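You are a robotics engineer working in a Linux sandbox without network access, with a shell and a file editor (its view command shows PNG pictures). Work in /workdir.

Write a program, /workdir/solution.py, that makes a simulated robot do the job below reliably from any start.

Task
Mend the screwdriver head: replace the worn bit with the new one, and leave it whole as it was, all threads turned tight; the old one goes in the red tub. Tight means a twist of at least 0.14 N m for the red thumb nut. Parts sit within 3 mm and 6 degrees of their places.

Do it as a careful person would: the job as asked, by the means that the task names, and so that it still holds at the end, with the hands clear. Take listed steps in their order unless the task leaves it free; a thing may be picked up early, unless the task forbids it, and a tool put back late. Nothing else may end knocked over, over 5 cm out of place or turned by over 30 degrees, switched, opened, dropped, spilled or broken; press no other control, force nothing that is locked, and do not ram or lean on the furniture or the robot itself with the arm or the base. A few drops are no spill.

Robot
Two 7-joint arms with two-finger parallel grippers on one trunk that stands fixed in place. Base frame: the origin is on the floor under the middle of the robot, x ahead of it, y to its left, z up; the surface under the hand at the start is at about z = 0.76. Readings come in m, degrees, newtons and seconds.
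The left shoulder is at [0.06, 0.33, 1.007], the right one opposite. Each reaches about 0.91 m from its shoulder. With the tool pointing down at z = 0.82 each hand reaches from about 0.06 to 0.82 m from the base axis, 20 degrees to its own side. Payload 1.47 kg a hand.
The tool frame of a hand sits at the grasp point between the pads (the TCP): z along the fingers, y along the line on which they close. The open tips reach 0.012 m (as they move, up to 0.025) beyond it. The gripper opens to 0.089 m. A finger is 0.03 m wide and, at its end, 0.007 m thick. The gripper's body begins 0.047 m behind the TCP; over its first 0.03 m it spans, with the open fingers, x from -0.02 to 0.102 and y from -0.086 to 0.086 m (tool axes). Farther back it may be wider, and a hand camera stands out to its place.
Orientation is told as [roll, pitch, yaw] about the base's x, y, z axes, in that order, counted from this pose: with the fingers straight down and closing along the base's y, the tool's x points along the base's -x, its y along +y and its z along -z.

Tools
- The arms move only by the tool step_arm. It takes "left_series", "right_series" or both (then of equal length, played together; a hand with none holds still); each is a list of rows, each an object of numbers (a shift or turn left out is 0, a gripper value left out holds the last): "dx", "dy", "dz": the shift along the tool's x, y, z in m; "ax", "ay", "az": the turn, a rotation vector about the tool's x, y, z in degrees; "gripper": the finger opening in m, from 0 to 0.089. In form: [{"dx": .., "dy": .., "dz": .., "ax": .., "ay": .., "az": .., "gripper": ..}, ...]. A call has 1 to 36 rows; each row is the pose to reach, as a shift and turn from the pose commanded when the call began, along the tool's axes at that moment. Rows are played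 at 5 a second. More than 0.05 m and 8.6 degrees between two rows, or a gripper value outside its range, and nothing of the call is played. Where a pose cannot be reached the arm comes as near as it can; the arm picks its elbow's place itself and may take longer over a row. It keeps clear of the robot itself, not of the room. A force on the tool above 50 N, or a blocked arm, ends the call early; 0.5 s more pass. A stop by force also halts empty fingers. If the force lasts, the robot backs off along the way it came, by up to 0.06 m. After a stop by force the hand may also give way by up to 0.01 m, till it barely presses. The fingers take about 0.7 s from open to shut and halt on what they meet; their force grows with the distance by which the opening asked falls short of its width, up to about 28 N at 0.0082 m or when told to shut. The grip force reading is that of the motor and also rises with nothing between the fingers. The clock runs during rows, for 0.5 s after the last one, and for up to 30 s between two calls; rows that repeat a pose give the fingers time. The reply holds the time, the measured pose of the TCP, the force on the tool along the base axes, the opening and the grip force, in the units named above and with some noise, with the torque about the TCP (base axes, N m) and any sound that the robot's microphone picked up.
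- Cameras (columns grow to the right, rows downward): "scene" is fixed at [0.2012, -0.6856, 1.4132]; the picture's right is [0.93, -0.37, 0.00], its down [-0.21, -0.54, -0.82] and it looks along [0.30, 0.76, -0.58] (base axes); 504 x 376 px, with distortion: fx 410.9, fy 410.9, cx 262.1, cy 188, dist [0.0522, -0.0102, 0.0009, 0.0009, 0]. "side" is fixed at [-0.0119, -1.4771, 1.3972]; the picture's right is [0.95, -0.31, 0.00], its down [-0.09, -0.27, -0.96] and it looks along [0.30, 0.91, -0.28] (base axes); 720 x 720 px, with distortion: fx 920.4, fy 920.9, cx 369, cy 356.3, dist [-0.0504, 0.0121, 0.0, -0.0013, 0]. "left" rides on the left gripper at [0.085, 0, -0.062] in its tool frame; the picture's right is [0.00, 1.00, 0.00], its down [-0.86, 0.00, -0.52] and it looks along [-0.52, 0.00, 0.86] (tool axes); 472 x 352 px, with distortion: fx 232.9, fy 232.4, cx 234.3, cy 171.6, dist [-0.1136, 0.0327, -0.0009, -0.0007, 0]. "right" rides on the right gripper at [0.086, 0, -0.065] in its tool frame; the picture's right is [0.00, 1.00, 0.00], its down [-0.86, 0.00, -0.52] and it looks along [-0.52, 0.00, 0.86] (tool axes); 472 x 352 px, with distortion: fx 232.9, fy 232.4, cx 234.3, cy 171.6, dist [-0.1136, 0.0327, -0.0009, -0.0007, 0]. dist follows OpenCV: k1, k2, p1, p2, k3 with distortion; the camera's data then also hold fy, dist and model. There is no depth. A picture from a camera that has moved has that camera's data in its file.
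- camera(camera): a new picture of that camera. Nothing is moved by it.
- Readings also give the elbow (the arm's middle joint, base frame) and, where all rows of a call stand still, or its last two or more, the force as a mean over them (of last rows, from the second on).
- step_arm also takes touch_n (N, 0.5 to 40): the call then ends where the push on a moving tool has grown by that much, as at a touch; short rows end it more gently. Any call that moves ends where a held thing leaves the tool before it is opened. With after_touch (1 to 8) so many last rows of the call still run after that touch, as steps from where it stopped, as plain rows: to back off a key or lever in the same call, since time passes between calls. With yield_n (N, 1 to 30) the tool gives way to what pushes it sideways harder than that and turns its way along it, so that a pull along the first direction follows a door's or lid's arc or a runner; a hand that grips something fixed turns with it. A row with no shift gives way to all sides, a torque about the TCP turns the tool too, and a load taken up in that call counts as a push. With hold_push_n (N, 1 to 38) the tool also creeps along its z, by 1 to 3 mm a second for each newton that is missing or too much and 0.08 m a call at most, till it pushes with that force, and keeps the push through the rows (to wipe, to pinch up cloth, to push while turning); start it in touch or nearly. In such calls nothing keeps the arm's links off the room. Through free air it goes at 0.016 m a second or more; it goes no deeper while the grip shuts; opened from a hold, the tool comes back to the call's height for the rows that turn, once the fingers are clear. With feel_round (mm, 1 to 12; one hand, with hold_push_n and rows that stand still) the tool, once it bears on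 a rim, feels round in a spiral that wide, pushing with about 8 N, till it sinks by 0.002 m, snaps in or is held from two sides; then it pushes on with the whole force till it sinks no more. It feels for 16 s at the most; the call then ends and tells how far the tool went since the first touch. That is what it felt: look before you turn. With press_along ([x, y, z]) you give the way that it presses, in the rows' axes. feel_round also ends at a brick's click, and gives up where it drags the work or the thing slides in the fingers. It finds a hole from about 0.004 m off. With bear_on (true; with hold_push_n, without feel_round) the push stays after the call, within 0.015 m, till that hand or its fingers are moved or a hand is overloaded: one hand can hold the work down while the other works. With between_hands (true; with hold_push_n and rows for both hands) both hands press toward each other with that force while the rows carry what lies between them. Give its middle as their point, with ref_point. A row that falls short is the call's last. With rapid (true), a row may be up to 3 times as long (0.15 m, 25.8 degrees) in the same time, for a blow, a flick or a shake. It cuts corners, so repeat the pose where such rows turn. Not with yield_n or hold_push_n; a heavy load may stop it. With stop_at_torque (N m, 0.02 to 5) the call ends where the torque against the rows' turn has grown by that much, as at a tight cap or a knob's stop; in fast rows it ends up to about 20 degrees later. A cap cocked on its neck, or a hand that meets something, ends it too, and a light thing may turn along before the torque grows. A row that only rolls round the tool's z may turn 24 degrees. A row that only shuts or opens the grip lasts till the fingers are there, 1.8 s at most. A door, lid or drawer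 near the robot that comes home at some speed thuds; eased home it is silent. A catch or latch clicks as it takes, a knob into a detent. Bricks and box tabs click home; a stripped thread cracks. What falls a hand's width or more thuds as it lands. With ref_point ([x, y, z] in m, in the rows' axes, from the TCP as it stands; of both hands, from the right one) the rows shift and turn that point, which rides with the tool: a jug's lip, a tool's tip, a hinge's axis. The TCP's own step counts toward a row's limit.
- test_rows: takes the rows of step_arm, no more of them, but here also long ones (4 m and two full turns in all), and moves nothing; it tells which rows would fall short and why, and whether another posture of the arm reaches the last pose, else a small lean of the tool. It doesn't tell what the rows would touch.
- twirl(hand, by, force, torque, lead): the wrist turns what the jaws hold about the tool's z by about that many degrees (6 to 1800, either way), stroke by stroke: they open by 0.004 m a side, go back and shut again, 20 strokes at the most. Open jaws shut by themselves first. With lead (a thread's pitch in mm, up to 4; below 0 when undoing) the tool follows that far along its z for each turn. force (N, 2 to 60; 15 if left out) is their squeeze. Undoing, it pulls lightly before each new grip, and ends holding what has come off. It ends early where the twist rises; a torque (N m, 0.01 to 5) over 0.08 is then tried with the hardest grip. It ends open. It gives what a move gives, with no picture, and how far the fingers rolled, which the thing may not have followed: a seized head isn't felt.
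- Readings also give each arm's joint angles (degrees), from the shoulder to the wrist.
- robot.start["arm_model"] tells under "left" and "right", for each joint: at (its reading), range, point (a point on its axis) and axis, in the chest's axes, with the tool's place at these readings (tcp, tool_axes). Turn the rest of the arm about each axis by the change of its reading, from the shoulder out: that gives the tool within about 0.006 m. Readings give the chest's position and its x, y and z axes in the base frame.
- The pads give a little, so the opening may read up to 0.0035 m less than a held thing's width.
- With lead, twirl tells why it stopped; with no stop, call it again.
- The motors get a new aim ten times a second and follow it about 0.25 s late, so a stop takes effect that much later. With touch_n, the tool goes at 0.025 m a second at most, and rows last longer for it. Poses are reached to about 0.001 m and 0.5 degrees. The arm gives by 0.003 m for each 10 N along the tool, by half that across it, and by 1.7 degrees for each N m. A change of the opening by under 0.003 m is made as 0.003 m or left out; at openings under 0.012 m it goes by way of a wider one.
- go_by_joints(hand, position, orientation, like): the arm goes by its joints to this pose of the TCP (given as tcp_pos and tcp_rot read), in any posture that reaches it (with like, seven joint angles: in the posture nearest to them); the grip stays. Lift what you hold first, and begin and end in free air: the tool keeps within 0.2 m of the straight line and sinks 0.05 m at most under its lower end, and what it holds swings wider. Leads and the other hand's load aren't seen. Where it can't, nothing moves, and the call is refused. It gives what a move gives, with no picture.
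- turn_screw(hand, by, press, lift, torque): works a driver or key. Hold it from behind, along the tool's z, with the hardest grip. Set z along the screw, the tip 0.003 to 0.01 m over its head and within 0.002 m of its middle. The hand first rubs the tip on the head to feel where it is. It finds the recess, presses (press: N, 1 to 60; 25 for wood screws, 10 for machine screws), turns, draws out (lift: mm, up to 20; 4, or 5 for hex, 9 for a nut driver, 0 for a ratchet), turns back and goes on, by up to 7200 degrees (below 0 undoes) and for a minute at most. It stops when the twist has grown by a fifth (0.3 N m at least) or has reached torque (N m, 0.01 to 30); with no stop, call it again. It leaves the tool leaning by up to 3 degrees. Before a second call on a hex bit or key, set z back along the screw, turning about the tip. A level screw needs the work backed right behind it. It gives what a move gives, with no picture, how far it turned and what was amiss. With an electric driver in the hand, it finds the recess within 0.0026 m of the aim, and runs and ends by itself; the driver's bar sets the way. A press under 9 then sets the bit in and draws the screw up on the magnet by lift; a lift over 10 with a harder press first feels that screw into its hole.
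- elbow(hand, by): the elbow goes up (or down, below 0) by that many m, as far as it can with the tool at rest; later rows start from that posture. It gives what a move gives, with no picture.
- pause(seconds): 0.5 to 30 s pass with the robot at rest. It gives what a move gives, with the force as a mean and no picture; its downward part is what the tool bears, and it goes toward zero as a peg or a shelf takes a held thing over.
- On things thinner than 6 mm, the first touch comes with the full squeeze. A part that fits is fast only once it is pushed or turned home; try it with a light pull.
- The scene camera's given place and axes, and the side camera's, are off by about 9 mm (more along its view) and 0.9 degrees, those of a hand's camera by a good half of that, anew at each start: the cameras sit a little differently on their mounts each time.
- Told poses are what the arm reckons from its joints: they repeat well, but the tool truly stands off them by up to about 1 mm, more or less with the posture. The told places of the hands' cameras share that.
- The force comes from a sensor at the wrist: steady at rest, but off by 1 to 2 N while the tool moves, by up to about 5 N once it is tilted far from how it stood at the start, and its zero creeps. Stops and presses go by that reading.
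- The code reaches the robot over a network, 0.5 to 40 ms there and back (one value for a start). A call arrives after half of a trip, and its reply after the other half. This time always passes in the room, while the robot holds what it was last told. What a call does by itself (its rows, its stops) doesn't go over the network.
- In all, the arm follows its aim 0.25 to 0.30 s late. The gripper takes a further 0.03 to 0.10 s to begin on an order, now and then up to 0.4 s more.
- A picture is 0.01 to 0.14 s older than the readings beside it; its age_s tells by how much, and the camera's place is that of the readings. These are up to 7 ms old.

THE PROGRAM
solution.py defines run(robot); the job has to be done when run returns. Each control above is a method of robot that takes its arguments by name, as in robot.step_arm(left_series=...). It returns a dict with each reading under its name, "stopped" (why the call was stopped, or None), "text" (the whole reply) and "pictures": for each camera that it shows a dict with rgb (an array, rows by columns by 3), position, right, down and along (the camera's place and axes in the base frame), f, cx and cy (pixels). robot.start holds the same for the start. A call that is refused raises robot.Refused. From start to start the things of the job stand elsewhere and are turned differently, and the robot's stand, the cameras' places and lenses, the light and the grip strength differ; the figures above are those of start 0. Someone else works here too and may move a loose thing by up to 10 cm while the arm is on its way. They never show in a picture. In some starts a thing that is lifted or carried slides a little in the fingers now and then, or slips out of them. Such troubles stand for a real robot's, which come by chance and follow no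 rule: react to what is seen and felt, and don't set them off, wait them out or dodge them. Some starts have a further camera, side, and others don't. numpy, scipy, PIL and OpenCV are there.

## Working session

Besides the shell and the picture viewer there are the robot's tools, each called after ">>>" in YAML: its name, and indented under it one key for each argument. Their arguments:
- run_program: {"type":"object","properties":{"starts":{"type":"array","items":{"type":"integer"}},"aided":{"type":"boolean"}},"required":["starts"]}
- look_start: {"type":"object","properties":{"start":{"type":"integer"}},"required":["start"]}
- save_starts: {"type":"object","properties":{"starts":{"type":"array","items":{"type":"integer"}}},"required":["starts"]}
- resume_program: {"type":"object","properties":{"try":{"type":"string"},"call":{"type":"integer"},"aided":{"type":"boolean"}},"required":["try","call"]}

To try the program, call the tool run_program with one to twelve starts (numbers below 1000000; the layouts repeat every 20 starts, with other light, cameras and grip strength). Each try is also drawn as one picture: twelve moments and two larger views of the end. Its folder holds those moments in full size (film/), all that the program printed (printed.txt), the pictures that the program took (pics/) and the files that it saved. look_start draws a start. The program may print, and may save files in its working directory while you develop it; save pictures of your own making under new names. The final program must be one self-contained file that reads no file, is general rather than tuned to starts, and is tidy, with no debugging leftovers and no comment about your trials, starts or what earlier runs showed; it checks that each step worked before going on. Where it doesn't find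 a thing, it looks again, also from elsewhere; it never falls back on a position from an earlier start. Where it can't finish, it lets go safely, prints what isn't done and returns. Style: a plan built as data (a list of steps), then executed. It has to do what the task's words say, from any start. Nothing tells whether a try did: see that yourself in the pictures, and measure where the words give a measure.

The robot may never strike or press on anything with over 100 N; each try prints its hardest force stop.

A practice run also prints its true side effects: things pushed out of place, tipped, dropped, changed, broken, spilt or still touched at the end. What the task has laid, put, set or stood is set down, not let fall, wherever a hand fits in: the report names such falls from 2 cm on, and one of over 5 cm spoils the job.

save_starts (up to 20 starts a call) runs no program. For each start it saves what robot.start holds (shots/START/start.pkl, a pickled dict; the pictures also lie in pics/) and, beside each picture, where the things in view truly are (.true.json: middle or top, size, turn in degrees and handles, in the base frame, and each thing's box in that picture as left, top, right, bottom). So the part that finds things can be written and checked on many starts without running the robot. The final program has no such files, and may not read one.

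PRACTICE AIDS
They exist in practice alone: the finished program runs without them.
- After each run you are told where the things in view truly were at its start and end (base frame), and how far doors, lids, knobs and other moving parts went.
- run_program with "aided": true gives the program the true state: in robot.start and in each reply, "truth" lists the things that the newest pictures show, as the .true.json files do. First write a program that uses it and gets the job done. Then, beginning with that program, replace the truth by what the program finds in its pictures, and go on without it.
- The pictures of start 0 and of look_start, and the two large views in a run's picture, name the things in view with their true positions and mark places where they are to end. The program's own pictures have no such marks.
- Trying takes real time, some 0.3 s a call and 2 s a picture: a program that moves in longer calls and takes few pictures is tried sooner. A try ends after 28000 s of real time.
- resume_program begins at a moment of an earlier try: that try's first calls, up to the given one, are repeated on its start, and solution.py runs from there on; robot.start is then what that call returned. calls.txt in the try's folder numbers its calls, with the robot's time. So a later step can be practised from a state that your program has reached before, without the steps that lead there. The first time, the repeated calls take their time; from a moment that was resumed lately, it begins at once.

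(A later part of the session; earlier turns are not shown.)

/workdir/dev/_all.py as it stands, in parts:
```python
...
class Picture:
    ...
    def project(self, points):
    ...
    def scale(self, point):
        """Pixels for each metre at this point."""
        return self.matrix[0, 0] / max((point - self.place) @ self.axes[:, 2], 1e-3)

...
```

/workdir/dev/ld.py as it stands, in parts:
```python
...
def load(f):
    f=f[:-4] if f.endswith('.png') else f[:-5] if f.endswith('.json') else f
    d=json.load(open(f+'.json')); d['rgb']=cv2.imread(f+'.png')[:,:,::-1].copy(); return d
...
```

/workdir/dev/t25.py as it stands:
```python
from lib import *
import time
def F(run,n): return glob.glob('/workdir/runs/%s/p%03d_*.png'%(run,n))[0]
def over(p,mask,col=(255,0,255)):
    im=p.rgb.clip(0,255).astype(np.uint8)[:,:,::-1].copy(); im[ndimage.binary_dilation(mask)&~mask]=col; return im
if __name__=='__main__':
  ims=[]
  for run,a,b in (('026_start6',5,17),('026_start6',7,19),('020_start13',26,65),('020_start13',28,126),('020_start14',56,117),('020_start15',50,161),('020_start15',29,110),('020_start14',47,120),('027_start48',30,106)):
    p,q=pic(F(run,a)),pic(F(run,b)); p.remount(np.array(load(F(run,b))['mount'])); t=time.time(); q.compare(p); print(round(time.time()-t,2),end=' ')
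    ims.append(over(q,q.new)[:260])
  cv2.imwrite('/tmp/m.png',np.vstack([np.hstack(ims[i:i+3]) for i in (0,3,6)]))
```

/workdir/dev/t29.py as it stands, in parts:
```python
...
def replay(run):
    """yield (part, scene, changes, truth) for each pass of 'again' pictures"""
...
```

```bash
cd /workdir; sed -n 330,700p src/h_job.py; cat src/z_dbg.py
```

```text
            hand.move(start, step=0.002)
        self.let_go("stand")
        raise Trouble(f"the {part.name} does not come off")

    def over_worn_bit(self, part, foot, opening):
        """Come over the worn bit with the hand leaning back, so that it can be laid flat later; give the TCP for the grip."""
        shaft = self.scene.stand.point(0, 0, foot + 0.043)
        for pitch in (-25, -15, 0):
            options = [[(shaft - 0.018 * tool_axes(yaw, pitch)[:, 2], yaw, pitch)] for yaw in ALL_ROUND]
            poses = self.choose(options, opening, part, 0.005)
            if poses:
                tcp, yaw, _ = poses[0]
                self.hand.travel(tcp + 0.045 * UP, yaw, pitch, opening)
                return tcp
        raise Trouble("the worn bit cannot be reached")

    def undo(self, nut):
        """Turn the nut off, stroke by stroke, until it follows a light pull."""
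        hand = self.hand
        for _ in range(12):
            hand.spin_to(WRIST_LOW)
            unloaded = hand.force[2]
            self.shut_on(nut)
            hand.spin_to(WRIST_HIGH, lead=THREAD_LEAD)
            hand.rise(0.003, rest=1)
            show(self, "pull")  #DBG
            if hand.force[2] > unloaded - 2 and hand.place[2] > hand.aim[2] - 0.0015:
                return
            hand.rise(-0.003)
            hand.set_jaws(nut.width + 0.01)
        raise Trouble(f"the {nut.name} does not come off")

    def take_upright(self, part):
        hand, seen = self.hand, part.seen
        tcp, opening = seen.middle + (part.grip - part.height / 2) * UP, part.width + 0.012
        yaws = (seen.yaw + 90, seen.yaw + 270) if part.kind == "yoke" else ALL_ROUND
        twice = [[(tcp, yaw + turn, 0) for turn in (0, 45, 90)] for yaw in yaws] if part.kind in ("nut", "bit") else []
        poses = self.choose(twice, opening, part, 0.005) or self.choose([[(tcp, yaw, 0)] for yaw in yaws], opening, part, -0.002)
        if not poses:
            raise Trouble(f"there is no room to take the {part.name}")
        hand.travel(seen.middle + (part.height / 2 + FINGER + 0.008) * UP, poses[0][1], opening=opening)
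        self.reach_down(part, tcp)
        self.shut_on(part)
        if len(poses) > 1:
            across = heading(hand.turn[2] + 90)
            seen.middle = seen.middle + across * ((hand.place - seen.middle) @ across)
            hand.set_jaws(opening)
            hand.spin(90)
            self.shut_on(part)
        self.took(part, seen)
        hand.rise(0.02, step=0.005)
        hand.climb()

    def fallen_grip(self, part, either_end):
        """The pose and width for a fallen part: leaning back if there is room, or else in any way that gets it out."""
        seen, back = part.seen, bearing(-part.seen.axis)

        def option(yaw, pitch, ahead):
            tips = FINGER * np.cos(np.radians(pitch)) + 0.015 * np.sin(np.radians(abs(pitch)))
            return [(seen.middle + (tips - part.rest(seen.axis)) * UP - ahead * heading(yaw), yaw, pitch)]

        def anyhow(turns, shifts):
            return [option(back + turn, pitch, shift) for turn in turns for pitch in (0, 25) for shift in shifts]

        deeper = 0.006 if part.kind == "nut" else 0  # its head is too thin for the very corners of the fingers
        if seen.lying:
            ahead = min(part.grip - 0.002, 0.038) - part.height / 2 - deeper
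            ways = [(part.width, [option(back + turn, LEAN, ahead)]) for turn in (0, 180)[:1 + either_end]]
        else:
            ways = [(part.width, [option(yaw, LEAN, 0.024 - part.radius - deeper) for yaw in ALL_ROUND])]
        if part.name == "worn bit" or seen.lying and seen.axis[2]:
            ways.clear()
        if part.kind == "yoke":
            ways.append((part.width, anyhow([0], [0.006]) + anyhow([180], [-0.006])))
        else:
            ways += [(part.width, anyhow((0, 180), (-shift, shift))) for shift in (0, 0.01, part.height / 2)]
            ways += [(part.height, anyhow((90, 270), (-shift, shift))) for shift in (0, 0.01)]
        for least, (width, options) in itertools.product((0.003, -0.002), ways):
            poses = self.choose(options, width + 0.014, part, least)
            if poses:
                return poses[0], width
        raise Trouble(f"there is no room to take the {part.name}")

    def take_fallen(self, part, either_end):
        hand, seen = self.hand, part.seen
        (tcp, yaw, pitch), width = self.fallen_grip(part, either_end)
        hand.travel(tcp + 0.05 * UP, yaw, pitch, width + 0.014)
        self.reach_down(part, tcp - 0.002 * UP, 0.008)
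        show(self, "fallen %.1f" % ((hand.place[2] - tcp[2]) * 1000))  #DBG
        self.shut_on(part, width)
        if seen.lying and pitch == LEAN:
            seen.axis = -heading(yaw)
        self.took(part, seen)
        hand.rise(0.02, step=0.005)
        hand.climb()

    def set_down(self):
        """Put the held part on a free spot of the bench, with a quarter turn if it was taken for one.

        A bit stays as it was taken; an upright one only touches the bench, to tell how far it sticks out.
        """
        hand, hold, part = self.hand, self.hold, self.hold.part
        pitch = hold.pitch + (90 if hold.leaning and part.kind != "bit" else 0)
        axis = tool_axes(0, pitch) @ hold.axis
        lying = abs(axis[2]) < 0.5
        for _ in range(12):
            spot = self.scene.free_spot(part)
            middle = spot + part.rest(axis) * UP
            angles = (60, 90, 120, 240, 270, 300) if part.kind == "yoke" else ALL_ROUND
            options = [[(hold.tcp(middle, yaw, pitch), yaw, pitch)] for yaw in (yaw_at(spot, a) for a in angles)]
            if lying:  # there has to be room to take it again
                for poses in options:
                    back = bearing(-tool_axes(*poses[0][1:]) @ hold.axis)
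                    poses.append((spot + 0.03 * UP - 0.015 * heading(back), back, LEAN))
            poses = self.choose(options, hand.width + 0.012, least=0.005)
            if not poses:
                self.scene.bare &= from_cells(spot) > 0.02
                continue
            tcp, yaw, _ = poses[0]
            hand.travel(at(spot, TRAVEL), yaw, rest=1)
            if self.scene.still_bare(self.look("spot"), spot, part.radius + 0.025):
                break
        else:
            raise Trouble(f"there is no place for the {part.name}")
        hand.free_move(tcp + 0.03 * UP, yaw, pitch)
        if not hand.lower(tcp - 0.008 * UP, 2.5):
            raise Trouble(f"the {part.name} did not reach the bench")
        show(self, "down %s %.1f" % (part.name, (hand.place[2] - tcp[2]) * 1000))  #DBG
        hold.middle -= (hand.place[2] - tcp[2]) * UP @ tool_axes(yaw, pitch)
        if lying or part.kind != "bit":
            self.let_go("bench")
        hand.rise(0.03, step=0.01)
        hand.climb()

    def offer(self, part):
        """Bring the held part upright over its place; give the TCP at which its foot would be at the height 0."""
        hand, hold, stand = self.hand, self.hold, self.scene.stand
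        middle, yaw, pitch = stand.point(part.out, 0, part.height / 2), self.stand_yaw(0), hold.upright
        if part.kind == "yoke":
            hand.travel(at(middle, TRAVEL), stand.yaw - hold.turn, rest=1)
            self.took(part, held_yoke(self.look("held"), hold.sighting(hand)))
            yaw = stand.yaw - self.hold.turn
        elif pitch > 45:
            options = [[(hold.tcp(middle + part.seat * UP, yaw, pitch), yaw, pitch)] for yaw in ALL_ROUND]
            poses = self.choose(options, hand.width + 0.012)
            if not poses:
                raise Trouble(f"there is no way to the stand with the {part.name}")
            yaw = poses[0][1]
        base = self.hold.tcp(middle, yaw, pitch)
        hand.travel(base + (part.entry + 0.028) * UP, yaw, pitch)
        hand.free_move(base + (part.entry + 0.022) * UP, yaw)
        return base

    def start_on(self, part):
        """Find the way in with light touches; give the TCP at which the part's foot would then be at the height 0."""
        hand = self.hand
        for count in (3, len(PROBES)):
            for base in self.offer(part) + PROBES[:count]:
                hand.move(at(base, hand.aim[2]))
                if not hand.lower(base + (part.entry - 0.007) * UP) or hand.place[2] - base[2] < part.entry - 0.005:
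                    return base
                show(self, "probe %.1f" % ((hand.place[2] - base[2] - part.entry) * 1000))  #DBG
                hand.rise(0.003)
        raise Trouble(f"the {part.name} does not go on")

    def put_on_stand(self, part):
        """Lower the part into its place until it bears, and let go."""
        hand = self.hand
        if not self.hold:
            self.pick_up(part)
        self.check_stand()
        base, home = self.start_on(part), part.seat + {"nut": 0.005, "collar": 0.002}.get(part.kind, 0)
        bears = hand.lower(base + (home - 0.01) * UP, 7 if part.kind == "yoke" else 3)
        show(self, "sunk %s %.1f" % (part.name, (hand.place[2] - base[2] - home) * 1000))  #DBG
        for width in (2, 3):
            if bears and hand.place[2] - base[2] > home + 0.003:
                hand.feel_in(width)
                show(self, "felt %.1f" % ((hand.place[2] - base[2] - home) * 1000))  #DBG
        if not bears or not home - 0.004 < hand.place[2] - base[2] < part.entry - 0.005:
            raise Trouble(f"the {part.name} missed its place")
        self.let_go("stand")

    def press_home(self, collar):
        """With the fingertips on the collar, push in steps until it clicks."""
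        hand = self.hand
        unloaded, start = hand.force.copy(), hand.place.copy()
        while not any("snap" in sound for sound in hand.heard) and hand.force[2] - unloaded[2] < 42 and hand.aim[2] > start[2] - 0.04:
            hand.move(hand.aim + at(hand.force - unloaded, 0) * 0.0001 - 0.0015 * UP, step=0.002)
            show(self, "press")  #DBG
        hand.move(start + 0.003 * UP, step=0.004)
        if not any("snap" in sound for sound in hand.heard):
            collar.where = "lost"
            raise Trouble("the collar did not click")

    def tighten(self, goal):
        """Turn the held nut on in small steps; tell whether the twist reaches the goal."""
        hand, twists = self.hand, []
        while len(twists) < 20 and wrist(hand.aim, hand.yaw) > WRIST_LOW - 10:
            hand.spin(-4)
            twists.append(hand.torque[2])
            if len(twists) >= 3 and not 0.04 < np.mean(twists[-3:]) < goal:
                break
        log("  twists", np.array(twists))  #DBG
        return len(twists) >= 3 and np.mean(twists[-3:]) >= goal

    # ---- the steps of the plan

    def survey(self):
        Hand(self.robot, "left").free_move([0.22, 0.5, 1.18])
        pictures = [self.look_from(overhead((0.47, y), 0.44, 270)) for y in (0.22, 0.02, -0.18, -0.4)]
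        stand = self.measure_stand(self.seek(find_stand, "stand", (0.47, -0.1), pictures), 0.02)
        for picture in pictures:
            picture.remount(self.mount)
        tub = self.seek(find_tub, "tub", stand.middle, pictures)
        plate = self.seek(find_plate, "bit stand", stand.middle, pictures)
        self.scene = Scene(pictures, stand, tub, plate, list(self.parts.values()))
        log("tub", tub, "plate", plate)  #DBG

    def take_off(self, part):
        if part.where in ("stand", "lost"):
            self.pick_up(part)
        if self.hold:
            self.set_down()

    def scrap(self, bit):
        """Lay the bit into the tub, tilted far over, and see it lie there."""
        hand, scene = self.hand, self.scene
        if bit.where == "lost" and self.in_tub(bit):
            return
        if not self.hold:
            self.pick_up(bit)
        hold = self.hold
        scene.tub = self.seek(find_tub, "tub", scene.tub[0])
        heights = {pitch: bit.rest(tool_axes(0, pitch) @ hold.axis) for pitch in range(0, 61, 5)}
        for pitch in sorted(heights, key=lambda pitch: abs(heights[pitch] - 0.017)):
            middle = at(scene.tub[0], TUB_FLOOR + heights[pitch])
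            poses = self.choose([[(hold.tcp(middle, yaw, pitch), yaw, pitch)] for yaw in ALL_ROUND], 0.016, least=0.003)
            if poses:
                break
        else:
            raise Trouble("the tub cannot be reached")
        tcp, yaw, pitch = poses[0]
        hand.travel(tcp + 0.04 * UP, yaw, pitch)
        hand.lower(tcp - 0.012 * UP)
        show(self, "in tub %.1f" % ((hand.place[2] - tcp[2]) * 1000))  #DBG
        self.let_go("lost")
        if not self.in_tub(bit):
            raise Trouble("the worn bit does not show in the tub")

    def fit(self, part):
        self.hand.heard.clear()
        self.put_on_stand(part)
        foot = self.feel_top(part)
        if part.kind == "collar" and foot is not None and foot < part.seat + 0.005:
            self.press_home(part)
            foot = self.feel_top(part)
        if foot is None or abs(foot - part.seat) > 0.0025:
            part.where = "lost"
            raise Trouble(f"the {part.name} is not in its place")

    def screw_on(self, nut):
        hand, goal = self.hand, TIGHT
        if nut.where != "stand":
            self.put_on_stand(nut)
        tcp, opening = self.scene.stand.point(nut.out, 0, nut.seat + nut.grip + 0.001), nut.width + 0.01
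        self.over_stand(nut, tcp + 0.02 * UP, opening)
        self.reach_down(nut, tcp)
        for _ in range(16):
            hand.spin_to(WRIST_HIGH)
            self.shut_on(nut)
            stopped = hand.spin_to(WRIST_LOW, lead=THREAD_LEAD, rate=9, stop_at_torque=0.09)
            show(self, "turned")  #DBG
            tight = stopped and self.tighten(goal)
            hand.set_jaws(opening)
            if tight:
                break
            goal = max(goal - 0.01 * stopped, 0.16)
            hand.free_move(tcp)
        else:
            nut.where = "lost"
            raise Trouble(f"the {nut.name} does not get tight")
        foot = self.feel_top(nut)
        if foot is None or abs(foot - nut.seat) > 0.002:
            nut.where = "lost"
            raise Trouble(f"the {nut.name} is not down on the yoke")

    def withdraw(self):
        self.hand.climb()
        self.hand.free_move(at(self.hand.aim, 1.1))

    # ---- when a step goes wrong

    def recover(self):
        """Get the hand up and free: note a part that is gone, set down one that is still held."""
        hand = self.hand
        hand.sync()
        hand.load = 0.0
        if self.hold and hand.set_jaws(0) < 0.001:
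            self.let_go("lost")
        elif not self.hold:
            hand.set_jaws(min(hand.width + 0.012, WIDE_OPEN))
        hand.move(at(hand.aim, max(hand.aim[2], TRAVEL)), step=0.01)
        hand.sync()
        if self.hold:
            hand.load = hand.width
            self.set_down()

    def attempt(self, action, *names):
        """Do a step, starting over a few times; give what stood in the way if it could not be done."""
        faults = []
        while len(faults) < TRIES and sum(isinstance(fault, NotFound) for fault in faults) < SEARCHES:
            try:
                if faults:
                    self.recover()
                self.hand.straighten()
                getattr(self, action)(*(self.parts[name] for name in names))
                return None
            except (Trouble, self.robot.Refused) as trouble:
                faults.append(trouble)
                dbg_trouble(self, action, names, str(trouble))  #DBG
        return faults[-1]

    def give_up(self):
        with contextlib.suppress(Trouble, self.robot.Refused):
            self.recover()
        with contextlib.suppress(Trouble, self.robot.Refused):
            if self.hold:
                self.hand.load = 0.0
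                self.hand.lower(at(self.hand.aim, BENCH))
                self.let_go("lost")
            self.withdraw()


PLAN = [
    ("survey",),
    ("take_off", "first nut"),
    ("take_off", "second nut"),
    ("take_off", "yoke"),
    ("take_off", "barrel"),
    ("take_off", "spring"),
    ("take_off", "collar"),
    ("scrap", "worn bit"),
    ("fit", "new bit"),
    ("fit", "collar"),
    ("fit", "spring"),
    ("fit", "barrel"),
    ("fit", "yoke"),
    ("screw_on", "second nut"),
    ("screw_on", "first nut"),
    ("withdraw",),
]


def run(robot):
    job = Job(robot)
    for number, step in enumerate(PLAN):
        log("==", *step, "t%.0f" % job.hand.reply["time_s"], job.hand.joints)  #DBG
        fault = job.attempt(*step)
        if fault:
            job.give_up()
            print(f"Stopped because {fault}. Not done: " + ", ".join(" ".join(step) for step in PLAN[number:]))
            return
    print("The head is whole again with the new bit, and the worn bit lies in the tub.")


# ---- development helpers
import json as _json
_log = open("log.txt", "w"); _n = [0]; _truth = [[]]
np.set_printoptions(precision=4, suppress=True, linewidth=200)
def log(*a):
    print(*[round(x, 4) if isinstance(x, float) else x for x in a], file=_log, flush=True)
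def _extra(t):
    return [l.replace("; the commanded pose now lies on the row's line, as far along as the tool got",'').replace('the force on the tool changed by as much as was asked','TOUCH').replace(' (right hand)','')[:160] for l in t.split('\n') if not l.startswith(('left_','right_','chest','time_s','right joints allow','left joints allow'))]
def show(job, tag):
    h = job.hand
    log(" ", tag, "t%.0f" % h.reply["time_s"], h.place.tolist(), h.turn.tolist(), "e", ((h.place - h.aim) * 1000).round(1).tolist(), "F", h.force.tolist(), "Tz", h.torque[2], "w", h.width, *_extra(h.reply["text"]))
def dbg_snap(job, tag, reply):
    pic = reply["pictures"]["right"]; _n[0] += 1
    name = "p%03d_%s" % (_n[0], tag.replace(" ", ""))
    cv2.imwrite(name + ".png", np.asarray(pic["rgb"])[:, :, ::-1])
    d = {k: (v.tolist() if hasattr(v, "tolist") else v) for k, v in pic.items() if k != "rgb"}
    d["read"] = {k: v for k, v in job.hand.reply.items() if k not in ("pictures", "text", "arm_model", "truth")}
    d["read"]["truth"] = _truth[0] = reply.get("truth") or []
    d["mount"] = job.mount.tolist()
    d["stand"] = None if job.scene is None else [*map(float, job.scene.stand.middle), job.scene.stand.yaw]
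    _json.dump(d, open(name + ".json", "w"))
    log("  pic", name)
def dbg_seen(part, place, s):
    c = [t for t in _truth[0] if (part.name if part.kind == "bit" else part.kind) in t["name"] and "centre" in t]
    t = min(c, key=lambda t: apart(t["centre"], place)) if c else {}
    log("  seen", part.name, "at", place[:2], "->", s and (s.middle, s.axis.round(2), round(s.yaw, 1), round(s.fit, 2)), "true", t.get("centre"), t.get("yaw"), t.get("tilt"))
def dbg_trouble(job, action, names, fault):
    show(job, "TROUBLE " + fault); print("t%.0f" % job.hand.reply["time_s"], action, *names, ":", fault[:100])
def dbg_rows(hand, rows, options):
    pass
```

```bash
cd /workdir; cat dev/drop2.py; cat dev/t29.py; cat dev/sl.sh; cat dev/lib.py; cat dev/ed.py; ls runs | tail -30
```

```text
# ---- practice of the recovery: each part is let fall near something, after it was taken
def run(robot):
    job = Job(robot); rs = np.random.RandomState(int(abs(job.hand.place.sum()) * 1e4) + SEED)
    real, armed = job.pick_up, [False]
    def pick_up(part):
        real(part)
        if armed[0]:
            armed[0] = False; hand, scene = job.hand, job.scene
            kind = rs.choice(["base", "base", "part", "part", "plate", "tub", "free"])
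            others = scene.others(part)
            if kind == "part" and others: goal = others[rs.randint(len(others))].seen.middle + rs.uniform(0.01, 0.04) * heading(rs.uniform(0, 360))
            elif kind == "plate": goal = at(scene.plate, 0) + rs.uniform(0.03, 0.06) * heading(rs.uniform(0, 360))
            elif kind == "tub" and part.name != "new bit": goal = at(scene.tub[0], 0) + rs.uniform(0.02, 0.1) * heading(rs.uniform(200, 340))
            elif kind == "free": goal = at(scene.stand.middle, 0) + rs.uniform(0.08, 0.14) * heading(rs.uniform(0, 360))
            else: goal = at(scene.stand.middle, 0) + rs.uniform(0.0, 0.08) * heading(rs.uniform(0, 360))
            hand.free_move(at(goal, TRAVEL)); w = hand.width; hand.load = 0; hand.set_jaws(w + 0.012)
            log("  OPENED on", part.name, kind, goal[:2]); raise Trouble("the part slipped (staged)")
    job.pick_up = pick_up
    chosen = set(rs.choice(np.arange(1, len(STEPS)), DROPS, replace=False))
    for k, step in enumerate(STEPS):
        log("==", *step, "t%.0f" % job.hand.reply["time_s"], job.hand.joints); armed[0] = k in chosen
        if k and job.parts[step[1]].where == "gone": continue
        if job.attempt(*step):
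            print("FAILED", step); job.give_up()
            if job.parts[step[1]].where == "stand": return
            job.parts[step[1]].where = "gone"
def dbg_trouble(job, action, names, fault):
    show(job, "TROUBLE " + fault)
    if "staged" not in fault: print("t%.0f" % job.hand.reply["time_s"], *names, ":", fault[:50])
TRIES, SEARCHES = 5, 1
from lib import *
import re,json
from t25 import F,over
NAMES={'return spring':'spring','brass barrel':'barrel','nose yoke':'yoke','black collar':'collar'}
def replay(run):
    """yield (part, scene, changes, truth) for each pass of 'again' pictures"""
    sc,parts,_=scene_of('/workdir/runs/'+run); L=open('/workdir/runs/'+run+'/log.txt').read().split('\n'); cur=None; i=0
    while i<len(L):
        l=L[i]; i+=1
        m=re.match(r'== (\w+) (.*?) t\d',l)
        if m:
            if cur: cur.where={'take_off':'bench','scrap':'tub'}.get(act,'stand')
            act,cur=m.group(1),parts.get(m.group(2))
        if 'again' in l and l.startswith('  pic'):
            n=int(l.split()[1][1:4]); fs=[F(run,n+k) for k in range(10)]; i+=9; ds=[load(f) for f in fs]
            sc.stand=Stand(np.array(ds[0]['stand'][:2]),ds[0]['stand'][2]); T={}
            for d in ds:
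                for t in d['read']['truth']:
                    if 'centre' in t: T[(t['name'],tuple(np.round(t['centre'],2)))]=t
            cur.where='lost'; known=[]
            for t in T.values():
                nm=NAMES.get(t['name'],'first nut' if 'nut' in t['name'] else None)
                if nm and parts[nm].kind!=cur.kind:
                    c=np.array(t['centre'])+(0.0085*heading(t['yaw']+90) if nm=='yoke' else 0); known+=filling(parts[nm],Sighting(c,UP,t['yaw']))
            ch=[]
            for k,f in enumerate(fs):
                e=Picture(load(F(run,k+1)),np.array(ds[0]['mount'])); ch.append(pic(f).ignore_unchanged(e).ignore(known+sc.vacated(cur)))
            cur.seen=Sighting(np.zeros(3),UP)
            yield cur,sc,ch,[t for t in T.values() if (cur.name if cur.kind=='bit' else cur.kind) in t['name']],n
if __name__=='__main__':
  for run in sys.argv[1:]:
    for part,sc,ch,tr,n in replay(run):
        if part.kind!='bit': continue
        print(run,n,part.name,[(t['centre'],t['tilt']) for t in tr])
        found=sorted([s for p in ch for s,_ in spot_part(p,part,sc.level)],key=lambda s:-s.fit); tried=[]
        for s in found:
            if all(apart(s.middle,q)>0.015 for q in tried) and len(tried)<4:
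                tried.append(s.middle); r=fit_part(part,ch,s.middle,sc.level)
                print('   ',(s.middle*1000).round(),s.axis[2],'%.2f'%s.fit,'->',r and ((r.middle*1000).round(),float(r.axis[2]),round(r.fit,2)))
#!/bin/bash
# shorter log
W=300 /workdir/dev/lg.sh "$@" | sed -E 's/ F \[[^]]*\]//; s/([0-9]{3}_w )+([0-9]{3}_w) /..\2 /; s/ TOUCH/ T/; s/(\.[0-9]{3})[0-9]([], ])/\1\2/g; s/[()]//g; s/,//g' | grep -v "felt top -[3-6]" | cut -c1-190
import sys,glob; sys.path.insert(0,'/workdir/dev')
from ld import *
_src=''.join(open(f).read() for f in sorted(glob.glob('/workdir/src/[a-y]_*.py')))
open('/workdir/dev/_all.py','w').write(_src)
from _all import *
np.set_printoptions(precision=2,suppress=True,linewidth=200)
def pic(f):
    d=load(f); return Picture(d,np.array(d['mount']))
def scene_of(run):
    fs=sorted(glob.glob(run+'/p*.png')); d=load(fs[10]); m=np.array(d['mount']); st=Stand(np.array(d['stand'][:2]),d['stand'][2])
    ps=[Picture(load(f),m) for f in fs[:4]]; parts=make_parts()
    return Scene(ps,st,find_tub(ps),find_plate(ps),list(parts.values())),parts,ps
def sub(f,a,b):
    f='/workdir/src/'+f; s=open(f).read(); assert s.count(a)==1,(f,a,s.count(a)); open(f,'w').write(s.replace(a,b))
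def between(f,a,b,new):
    f='/workdir/src/'+f; s=open(f).read(); assert s.count(a)==1,(f,a,s.count(a)); i=s.index(a); j=s.index(b,i+1); open(f,'w').write(s[:i]+new+s[j:])
024_start18
024_start19
025_start3
025_start4
025_start6
025_start7
026_start10
026_start11
026_start3
026_start4
026_start6
026_start7
027_start40
027_start41
027_start42
027_start43
027_start44
027_start45
027_start46
027_start47
027_start48
027_start49
027_start50
027_start51
028_start0
028_start12
028_start15
028_start2
028_start5
028_start8
```

```bash
cd /workdir; for r in runs/027_* runs/023_*; do n=$(grep -c TROUBLE $r/log.txt); if [ $n -gt 0 ]; then echo $r; grep -B3 -m1 TROUBLE $r/log.txt | cut -c1-170; fi; done; cat dev/t25.py dev/t23.py dev/mont.py
```

```text
runs/027_start40
  pic p048_close
  seen first nut at [ 0.4586 -0.1419] -> (array([ 0.4587, -0.142 ,  0.766 ]), array([0., 0., 1.]), 0.0, 0.84) true [0.459, -0.142, 0.766] -67.0 0
  boss 9.5 t834 [0.4586, -0.1417, 0.7875] [0.0, 0.0, 0.0] e [-0.1, 0.3, -0.5] F [-0.1, -0.2, -0.3] Tz -0.02 w 0.0152
  TROUBLE the first nut is not where it was seen t836 [0.4585, -0.1419, 0.8033] [0.1, -0.1, 0.0] e [-0.2, 0.1, 0.3] F [0.0, 0.0, -0.7] Tz -0.01 w 0.0152
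runs/027_start41
  grip worn bit t361 [0.5728, -0.2098, 0.8839] [0.0, -25.2, 150.1] e [0.2, -0.0, -0.4] F [-0.2, -0.1, -0.2] Tz 0.01 w 0.0041
  hold [ 3.471   0.     25.7752] -25.07
  drawn t364 [0.5735, -0.2105, 0.9015] [0.0, -25.2, 150.1] e [0.7, -0.7, -0.8] F [-0.2, -0.1, -0.4] Tz 0.01 w 0.0041
  TROUBLE the part slipped in the fingers t370 [0.5075, 0.0448, 0.9979] [0.0, 24.6, -86.0] e [-0.0, -0.1, -1.0] F [0.1, 0.0, 0.0] Tz 0.01 w 0.0 heard: thud stopped in row
runs/027_start46
  hold [ 0.2341 -0.     21.3721] 0.0
  drawn t132 [0.5655, -0.0751, 0.9394] [0.1, -0.1, 1.8] e [-0.3, -0.6, 0.4] F [-0.3, 0.4, -0.1] Tz -0.01 w 0.0215
  pic p012_spot
  TROUBLE the part slipped in the fingers t137 [0.4701, -0.0934, 0.9899] [0.0, 0.2, -0.9] e [-1.2, 0.6, -0.1] F [-0.5, 0.4, 0.0] Tz -0.02 w 0.0 heard: thud stopped in row
runs/027_start48
  grip new bit t425 [0.4345, -0.4507, 0.8162] [-0.1, 0.0, -134.7] e [0.0, -0.0, 0.2] F [0.0, -0.5, 0.0] Tz 0.0 w 0.0041
  grip new bit t429 [0.4345, -0.4506, 0.8163] [0.1, 0.2, -44.7] e [0.0, 0.1, 0.3] F [-0.2, -0.9, 0.1] Tz 0.0 w 0.0041
  hold [-0.1272 -0.     16.2995] 0.0
  TROUBLE the part slipped in the fingers t437 [0.4216, -0.0996, 0.9896] [-0.2, 0.2, 134.2] e [0.3, 0.1, -0.4] F [0.1, -1.1, 0.0] Tz 0.0 w 0.0 heard: thud stopped in row 
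runs/027_start49
  grip spring t320 [0.513, -0.1534, 0.8785] [-0.1, 0.0, -83.4] e [0.8, 0.1, 0.0] F [-0.3, 0.3, 0.4] Tz -0.01 w 0.0132
  hold [-0.055  -0.     18.0014] 0.0
  drawn t331 [0.5134, -0.1532, 0.9029] [-0.1, 0.1, -83.4] e [0.4, 0.2, 0.4] F [0.1, 0.1, 0.1] Tz -0.01 w 0.0132
  TROUBLE the part slipped in the fingers t336 [0.6067, -0.3882, 0.9901] [0.2, 0.2, -141.3] e [0.7, -0.2, 0.1] F [0.0, 0.1, 0.6] Tz -0.01 w 0.0 heard: thud stopped in row
runs/023_start23
  probe -0.4 t440 [0.4371, -0.1943, 0.8882] [0.0, 0.1, -81.9] e [0.4, -0.5, -0.0] F [0.3, 0.8, -0.5] Tz 0.01 w 0.004 stopped in row 2: TOUCH
  sunk new bit -0.2 t445 [0.4356, -0.1948, 0.8744] [0.0, 0.1, -81.9] e [0.4, -0.2, -0.0] F [0.3, 0.8, 0.0] Tz 0.01 w 0.004 stopped in row 2: TOUCH
  felt top -1.7 t452 [0.4373, -0.194, 0.9163] [0.2, 0.1, -81.6] e [1.2, 0.1, 2.3] F [0.4, 0.7, 3.0] Tz 0.01 w 0.0
  TROUBLE the new bit is not in its place t452 [0.4373, -0.194, 0.9163] [0.2, 0.1, -81.6] e [1.2, 0.1, 2.3] F [0.4, 0.7, 3.0] Tz 0.01 w 0.0
runs/023_start36
  shift 0.0004
  sunk new bit -0.0 t432 [0.5685, -0.1624, 0.875] [0.3, 0.0, -126.3] e [-0.2, 0.1, 0.0] F [-0.3, 0.3, 0.6] Tz 0.0 w 0.0042 stopped in row 3: TOUCH
  felt top -1.5 t439 [0.5695, -0.1625, 0.9165] [0.1, 0.3, -125.8] e [0.8, -0.0, 2.5] F [-0.2, -0.1, 3.3] Tz 0.0 w 0.0
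  TROUBLE the new bit is not in its place t439 [0.5695, -0.1625, 0.9165] [0.1, 0.3, -125.8] e [0.8, -0.0, 2.5] F [-0.2, -0.1, 3.3] Tz 0.0 w 0.0
runs/023_start37
  pic p039_close
  seen yoke at [0.4317 0.0432] -> (array([0.4319, 0.0426, 0.784 ]), array([0., 0., 1.]), -101.9, 1.0) true [0.389, 0.131, 0.784] -108.0 0
  grip yoke t620 [0.4319, 0.043, 0.7999] [-0.2, 0.0, -12.1] e [-0.0, 0.4, -0.1] F [0.3, 0.8, -0.5] Tz 0.01 w 0.0
  TROUBLE the fingers did not close on the yoke t620 [0.4319, 0.043, 0.7999] [-0.2, 0.0, -12.1] e [-0.0, 0.4, -0.1] F [0.3, 0.8, -0.5] Tz 0.01 w 0.0
runs/023_start9
  probe 0.2 t716 [0.5102, -0.1513, 0.9392] [-0.1, -0.1, 10.9] e [0.4, -0.3, -0.0] F [0.2, 0.0, -0.4] Tz -0.01 w 0.0156 stopped in row 3: TOUCH
  probe 0.0 t720 [0.5131, -0.1547, 0.939] [-0.1, -0.1, 10.9] e [0.8, 0.0, 0.0] F [0.3, -0.1, 0.1] Tz -0.01 w 0.0156 stopped in row 2: TOUCH
  probe 0.0 t724 [0.5133, -0.1503, 0.939] [-0.1, -0.1, 10.9] e [0.3, -0.0, 0.0] F [-0.1, -0.5, 0.4] Tz 0.0 w 0.0156 stopped in row 3: TOUCH
  TROUBLE the yoke does not go on t724 [0.5129, -0.1505, 0.9421] [-0.1, -0.1, 10.9] e [-0.1, -0.2, 0.1] F [0.1, -0.5, -1.3] Tz -0.01 w 0.0156
from lib import *
import time
def F(run,n): return glob.glob('/workdir/runs/%s/p%03d_*.png'%(run,n))[0]
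def over(p,mask,col=(255,0,255)):
    im=p.rgb.clip(0,255).astype(np.uint8)[:,:,::-1].copy(); im[ndimage.binary_dilation(mask)&~mask]=col; return im
if __name__=='__main__':
  ims=[]
  for run,a,b in (('026_start6',5,17),('026_start6',7,19),('020_start13',26,65),('020_start13',28,126),('020_start14',56,117),('020_start15',50,161),('020_start15',29,110),('020_start14',47,120),('027_start48',30,106)):
    p,q=pic(F(run,a)),pic(F(run,b)); p.remount(np.array(load(F(run,b))['mount'])); t=time.time(); q.compare(p); print(round(time.time()-t,2),end=' ')
    ims.append(over(q,q.new)[:260])
  cv2.imwrite('/tmp/m.png',np.vstack([np.hstack(ims[i:i+3]) for i in (0,3,6)]))
from lib import *
# crops round a true place in those pictures that show it largest
def crops(run,tr,first,n=6,half=0.06,size=200):
    out=[]
    for f in sorted(glob.glob('/workdir/runs/%s/p*.png'%run))[first:first+45]:
        p=pic(f); u,v=p.project(tr); s=p.scale(np.array(tr))
        if 10<u<462 and 5<v<215 and s<5000: out.append((s,f,u,v))
    out.sort(reverse=True); ims=[]
    for s,f,u,v in out[:n]:
        k=size/2/(half*s); M=np.array([[k,0,size/2-k*u],[0,k,size/2-k*v]])
        im=cv2.warpAffine(cv2.imread(f),M,(size,size),flags=cv2.INTER_CUBIC); cv2.putText(im,f.split('/')[-1][:-4],(3,14),0,0.5,(0,255,255),1); ims.append(im)
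    return np.hstack((ims+[ims[0]*0]*n)[:n])
if __name__=='__main__':
    cv2.imwrite('/tmp/m.png',np.vstack([crops('027_start48',[0.385,-0.124,0.779],28),crops('027_start49',[0.505,-0.445,0.767],21)]))
import sys,cv2,numpy as np
# usage: mont.py out scale ncols rot files...
out,sc,nc,rot=sys.argv[1],float(sys.argv[2]),int(sys.argv[3]),int(sys.argv[4])
ims=[]
for f in sys.argv[5:]:
    crop=None
    if '@' in f: f,c=f.split('@'); crop=list(map(int,c.split(',')))
    im=cv2.imread(f)
    if crop: im=im[crop[1]:crop[3],crop[0]:crop[2]]
    if rot: im=im[::-1,::-1]
    im=cv2.resize(im,None,fx=sc,fy=sc,interpolation=cv2.INTER_CUBIC)
    cv2.putText(im,f.split('/')[-1][:-4],(3,14),0,0.5,(0,255,255),1)
    ims.append(im)
h=max(i.shape[0] for i in ims);w=max(i.shape[1] for i in ims)
ims=[cv2.copyMakeBorder(i,0,h-i.shape[0],0,w-i.shape[1],0) for i in ims]
while len(ims)%nc: ims.append(ims[0]*0)
cv2.imwrite(out,np.vstack([np.hstack(ims[i:i+nc]) for i in range(0,len(ims),nc)]))
```

```bash
cd /workdir/dev; time python3 t29.py 028_start0 028_start12 028_start15 028_start2 028_start5 028_start8
```

```text
028_start0 79 worn bit [([0.334, 0.138, 0.794], 0)]
    [334. 137. 775.] -0.35 0.56 -> None
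028_start0 116 new bit [([0.424, 0.013, 0.794], 0)]
    [533. -44. 775.] -0.35 0.78 -> (array([529., -34., 775.]), -0.35, 0.64)
    [407.   7. 775.] -0.35 0.45 -> None
028_start0 130 new bit [([0.424, 0.013, 0.794], 0)]
    [533. -44. 775.] -0.35 0.77 -> (array([529., -35., 775.]), -0.35, 0.69)
028_start0 144 new bit [([0.424, 0.013, 0.794], 0)]
    [529. -36. 775.] -0.35 0.77 -> (array([529., -35., 775.]), -0.35, 0.7)
028_start0 158 new bit [([0.424, 0.013, 0.794], 0)]
    [533. -45. 775.] -0.35 0.75 -> (array([533., -45., 775.]), -0.35, 0.64)
    [406.   6. 775.] -0.35 0.52 -> None
    [523. -15. 810.] 1.0 0.41 -> None
    [336. 136. 775.] 0.35 0.38 -> None
028_start12 60 worn bit [([0.711, -0.036, 0.77], 106)]
    [707. -39. 775.] 0.35 0.72 -> (array([709., -37., 775.]), -0.35, 0.7)
028_start12 74 worn bit [([0.718, -0.044, 0.763], 92)]
    [711. -49. 775.] -0.35 0.82 -> (array([707., -56., 763.]), 0.0, 0.57)
028_start12 90 new bit [([0.643, 0.025, 0.81], 0)]
    [578. -17. 775.] -0.35 0.74 -> (array([579., -17., 775.]), -0.35, 0.67)
028_start12 104 new bit [([0.643, 0.025, 0.81], 0)]
    [578. -17. 775.] -0.35 0.71 -> (array([578., -18., 775.]), -0.35, 0.69)
028_start12 118 new bit [([0.643, 0.025, 0.81], 0)]
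    [578. -17. 775.] -0.35 0.70 -> (array([579., -18., 775.]), -0.35, 0.67)
028_start12 132 new bit [([0.643, 0.025, 0.81], 0)]
    [578. -17. 775.] -0.35 0.70 -> (array([579., -18., 775.]), -0.35, 0.66)
028_start15 88 worn bit [([0.391, -0.468, 0.794], 0)]
    [ 381. -482.  775.] -0.35 0.76 -> None
028_start2 138 new bit []
    [ 410. -251.  775.] -0.35 0.55 -> (array([ 416., -263.,  775.]), -0.35, 0.5)
028_start2 152 new bit []
    [ 411. -253.  775.] -0.35 0.56 -> (array([ 411., -251.,  775.]), -0.35, 0.5)
028_start2 166 new bit []
    [ 416. -262.  775.] -0.35 0.54 -> (array([ 417., -263.,  775.]), -0.35, 0.48)
028_start2 180 new bit []
    [ 411. -252.  775.] -0.35 0.53 -> (array([ 417., -263.,  775.]), -0.35, 0.49)
028_start5 162 new bit [([0.608, -0.033, 0.81], 0)]
    [ 477. -319.  775.] 0.35 0.89 -> (array([ 479., -320.,  775.]), 0.35, 0.53)
    [ 559. -106.  775.] -0.35 0.53 -> None
real	1m4.747s
user	1m37.312s
sys	0m1.810s
```

```bash
cd /workdir/dev; cat > t30.py <<'E'
from t29 import *
import pickle
out=[]
for run,want in (('028_start0',(79,116)),('028_start12',(60,90)),('028_start15',(88,)),('028_start2',(138,)),('028_start5',(162,))):
    for part,sc,ch,tr,n in replay(run):
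        if n in want: out.append((run,n,part.name,sc.stand,ch,tr))
pickle.dump(out,open('/tmp/bits.pkl','wb'))
E
python3 t30.py; cat > t31.py <<'E'
from t29 import *
import pickle
D=pickle.load(open('/tmp/bits.pkl','rb'))
def row(ch,tr,n=7,half=0.06,size=170,look='warm'):
    out=[]
    for k,p in enumerate(ch):
        u,v=p.project(tr); s=p.scale(np.array(tr))
        if 10<u<462 and 5<v<300 and s<5000: out.append((s,k,u,v))
    out.sort(reverse=True); ims=[]
    for s,k,u,v in out[:n]:
        p=ch[k]; kk=size/2/(half*s); M=np.array([[kk,0,size/2-kk*u],[0,kk,size/2-kk*v]])
        im=cv2.warpAffine(p.rgb.clip(0,255).astype(np.uint8)[:,:,::-1].copy(),M,(size,size),flags=cv2.INTER_CUBIC)
        m=cv2.warpAffine((~p.ignored).astype(np.uint8),M,(size,size),flags=cv2.INTER_NEAREST)>0
        im[ndimage.binary_dilation(m)&~m]=(255,0,255); ims.append(im)
    return np.hstack((ims+[np.zeros((size,size,3),np.uint8)]*n)[:n])
if __name__=='__main__':
  R=[row(D[0][4],[0.334,0.138,0.794]),row(D[1][4],[0.424,0.013,0.794]),row(D[1][4],[0.53,-0.04,0.776]),row(D[3][4],[0.643,0.025,0.81]),row(D[3][4],[0.578,-0.017,0.776]),row(D[6][4],[0.608,-0.033,0.81]),row(D[6][4],[0.477,-0.319,0.775])]
  cv2.imwrite('/tmp/m.png',np.vstack(R))
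E
python3 t31.py
```

```text
(no output)
```

View /tmp/m.png

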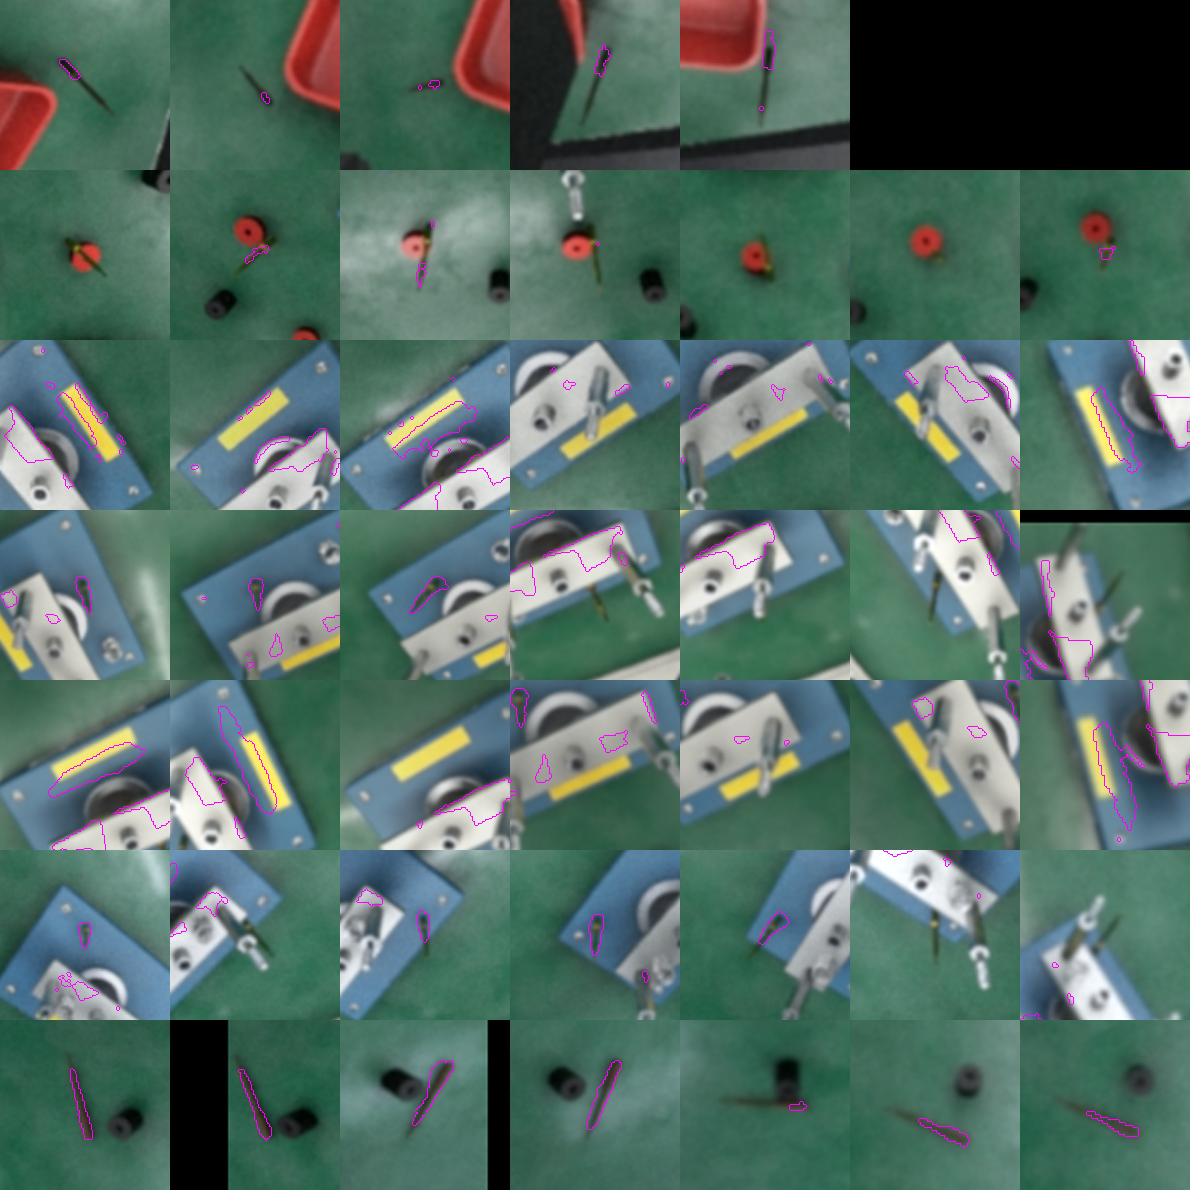

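```bash
cd /workdir; for r in runs/028_*; do grep -B1 "TROUBLE there is no room" $r/log.txt | grep seen | sed -E 's/array//g' | awk -v r=$r '{k=$2$3; if(!(k in s)){s[k]=1; print r, $0}}' | cut -c1-200; grep -m1 "^stand" $r/log.txt | cut -c1-50; done
```

```text
runs/028_start0   seen new bit at [ 0.5327 -0.0444] -> (([ 0.5285, -0.0343,  0.7749]), ([-0.3 ,  0.89, -0.35]), 0.0, 0.64) true [0.424, 0.013, 0.794] -122.0 0
stand [ 0.5675 -0.0222] 293.1336 mount [ 0.0021  0
runs/028_start12   seen spring at [ 0.6559 -0.0354] -> (([ 0.6565, -0.035 ,  0.7855]), ([0., 0., 1.]), 0.0, 0.9) true [0.656, -0.034, 0.785] -76.0 0
runs/028_start12   seen new bit at [ 0.5782 -0.0169] -> (([ 0.5786, -0.0174,  0.7749]), ([ 0.32, -0.88, -0.35]), 0.0, 0.67) true [0.643, 0.025, 0.81] -38.0 0
stand [0.6152 0.0008] 283.8724 mount [ 0.0027 -0.0
runs/028_start15   seen second nut at [ 0.3742 -0.2861] -> (([ 0.377 , -0.2797,  0.766 ]), ([0., 0., 1.]), 0.0, 0.72) true [0.38, -0.282, 0.782] -89.0 0
runs/028_start15   seen collar at [ 0.4689 -0.2521] -> (([ 0.4693, -0.253 ,  0.787 ]), ([0., 0., 1.]), 0.0, 0.89) true [0.471, -0.254, 0.787] -108.0 0
stand [ 0.431  -0.2194] 255.4874 mount [ 0.0003  0
runs/028_start2   seen first nut at [ 0.492  -0.1744] -> (([ 0.4937, -0.172 ,  0.766 ]), ([0., 0., 1.]), 0.0, 0.86) true [0.493, -0.173, 0.77] -112.0 45
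runs/028_start2   seen new bit at [ 0.4104 -0.2514] -> (([ 0.4164, -0.2628,  0.7749]), ([ 0.45, -0.82, -0.35]), 0.0, 0.5) true None None None
stand [ 0.4511 -0.2387] 294.7932 mount [-0.0026  0
runs/028_start5   seen first nut at [ 0.7064 -0.1321] -> (([ 0.709 , -0.1329,  0.766 ]), ([0., 0., 1.]), 0.0, 0.9) true [0.709, -0.133, 0.766] -40.0 0
stand [ 0.5957 -0.0889] 301.5129 mount [ 0.      0
stand [ 0.4213 -0.0995] 314.1749 mount [ 0.0023  0
```

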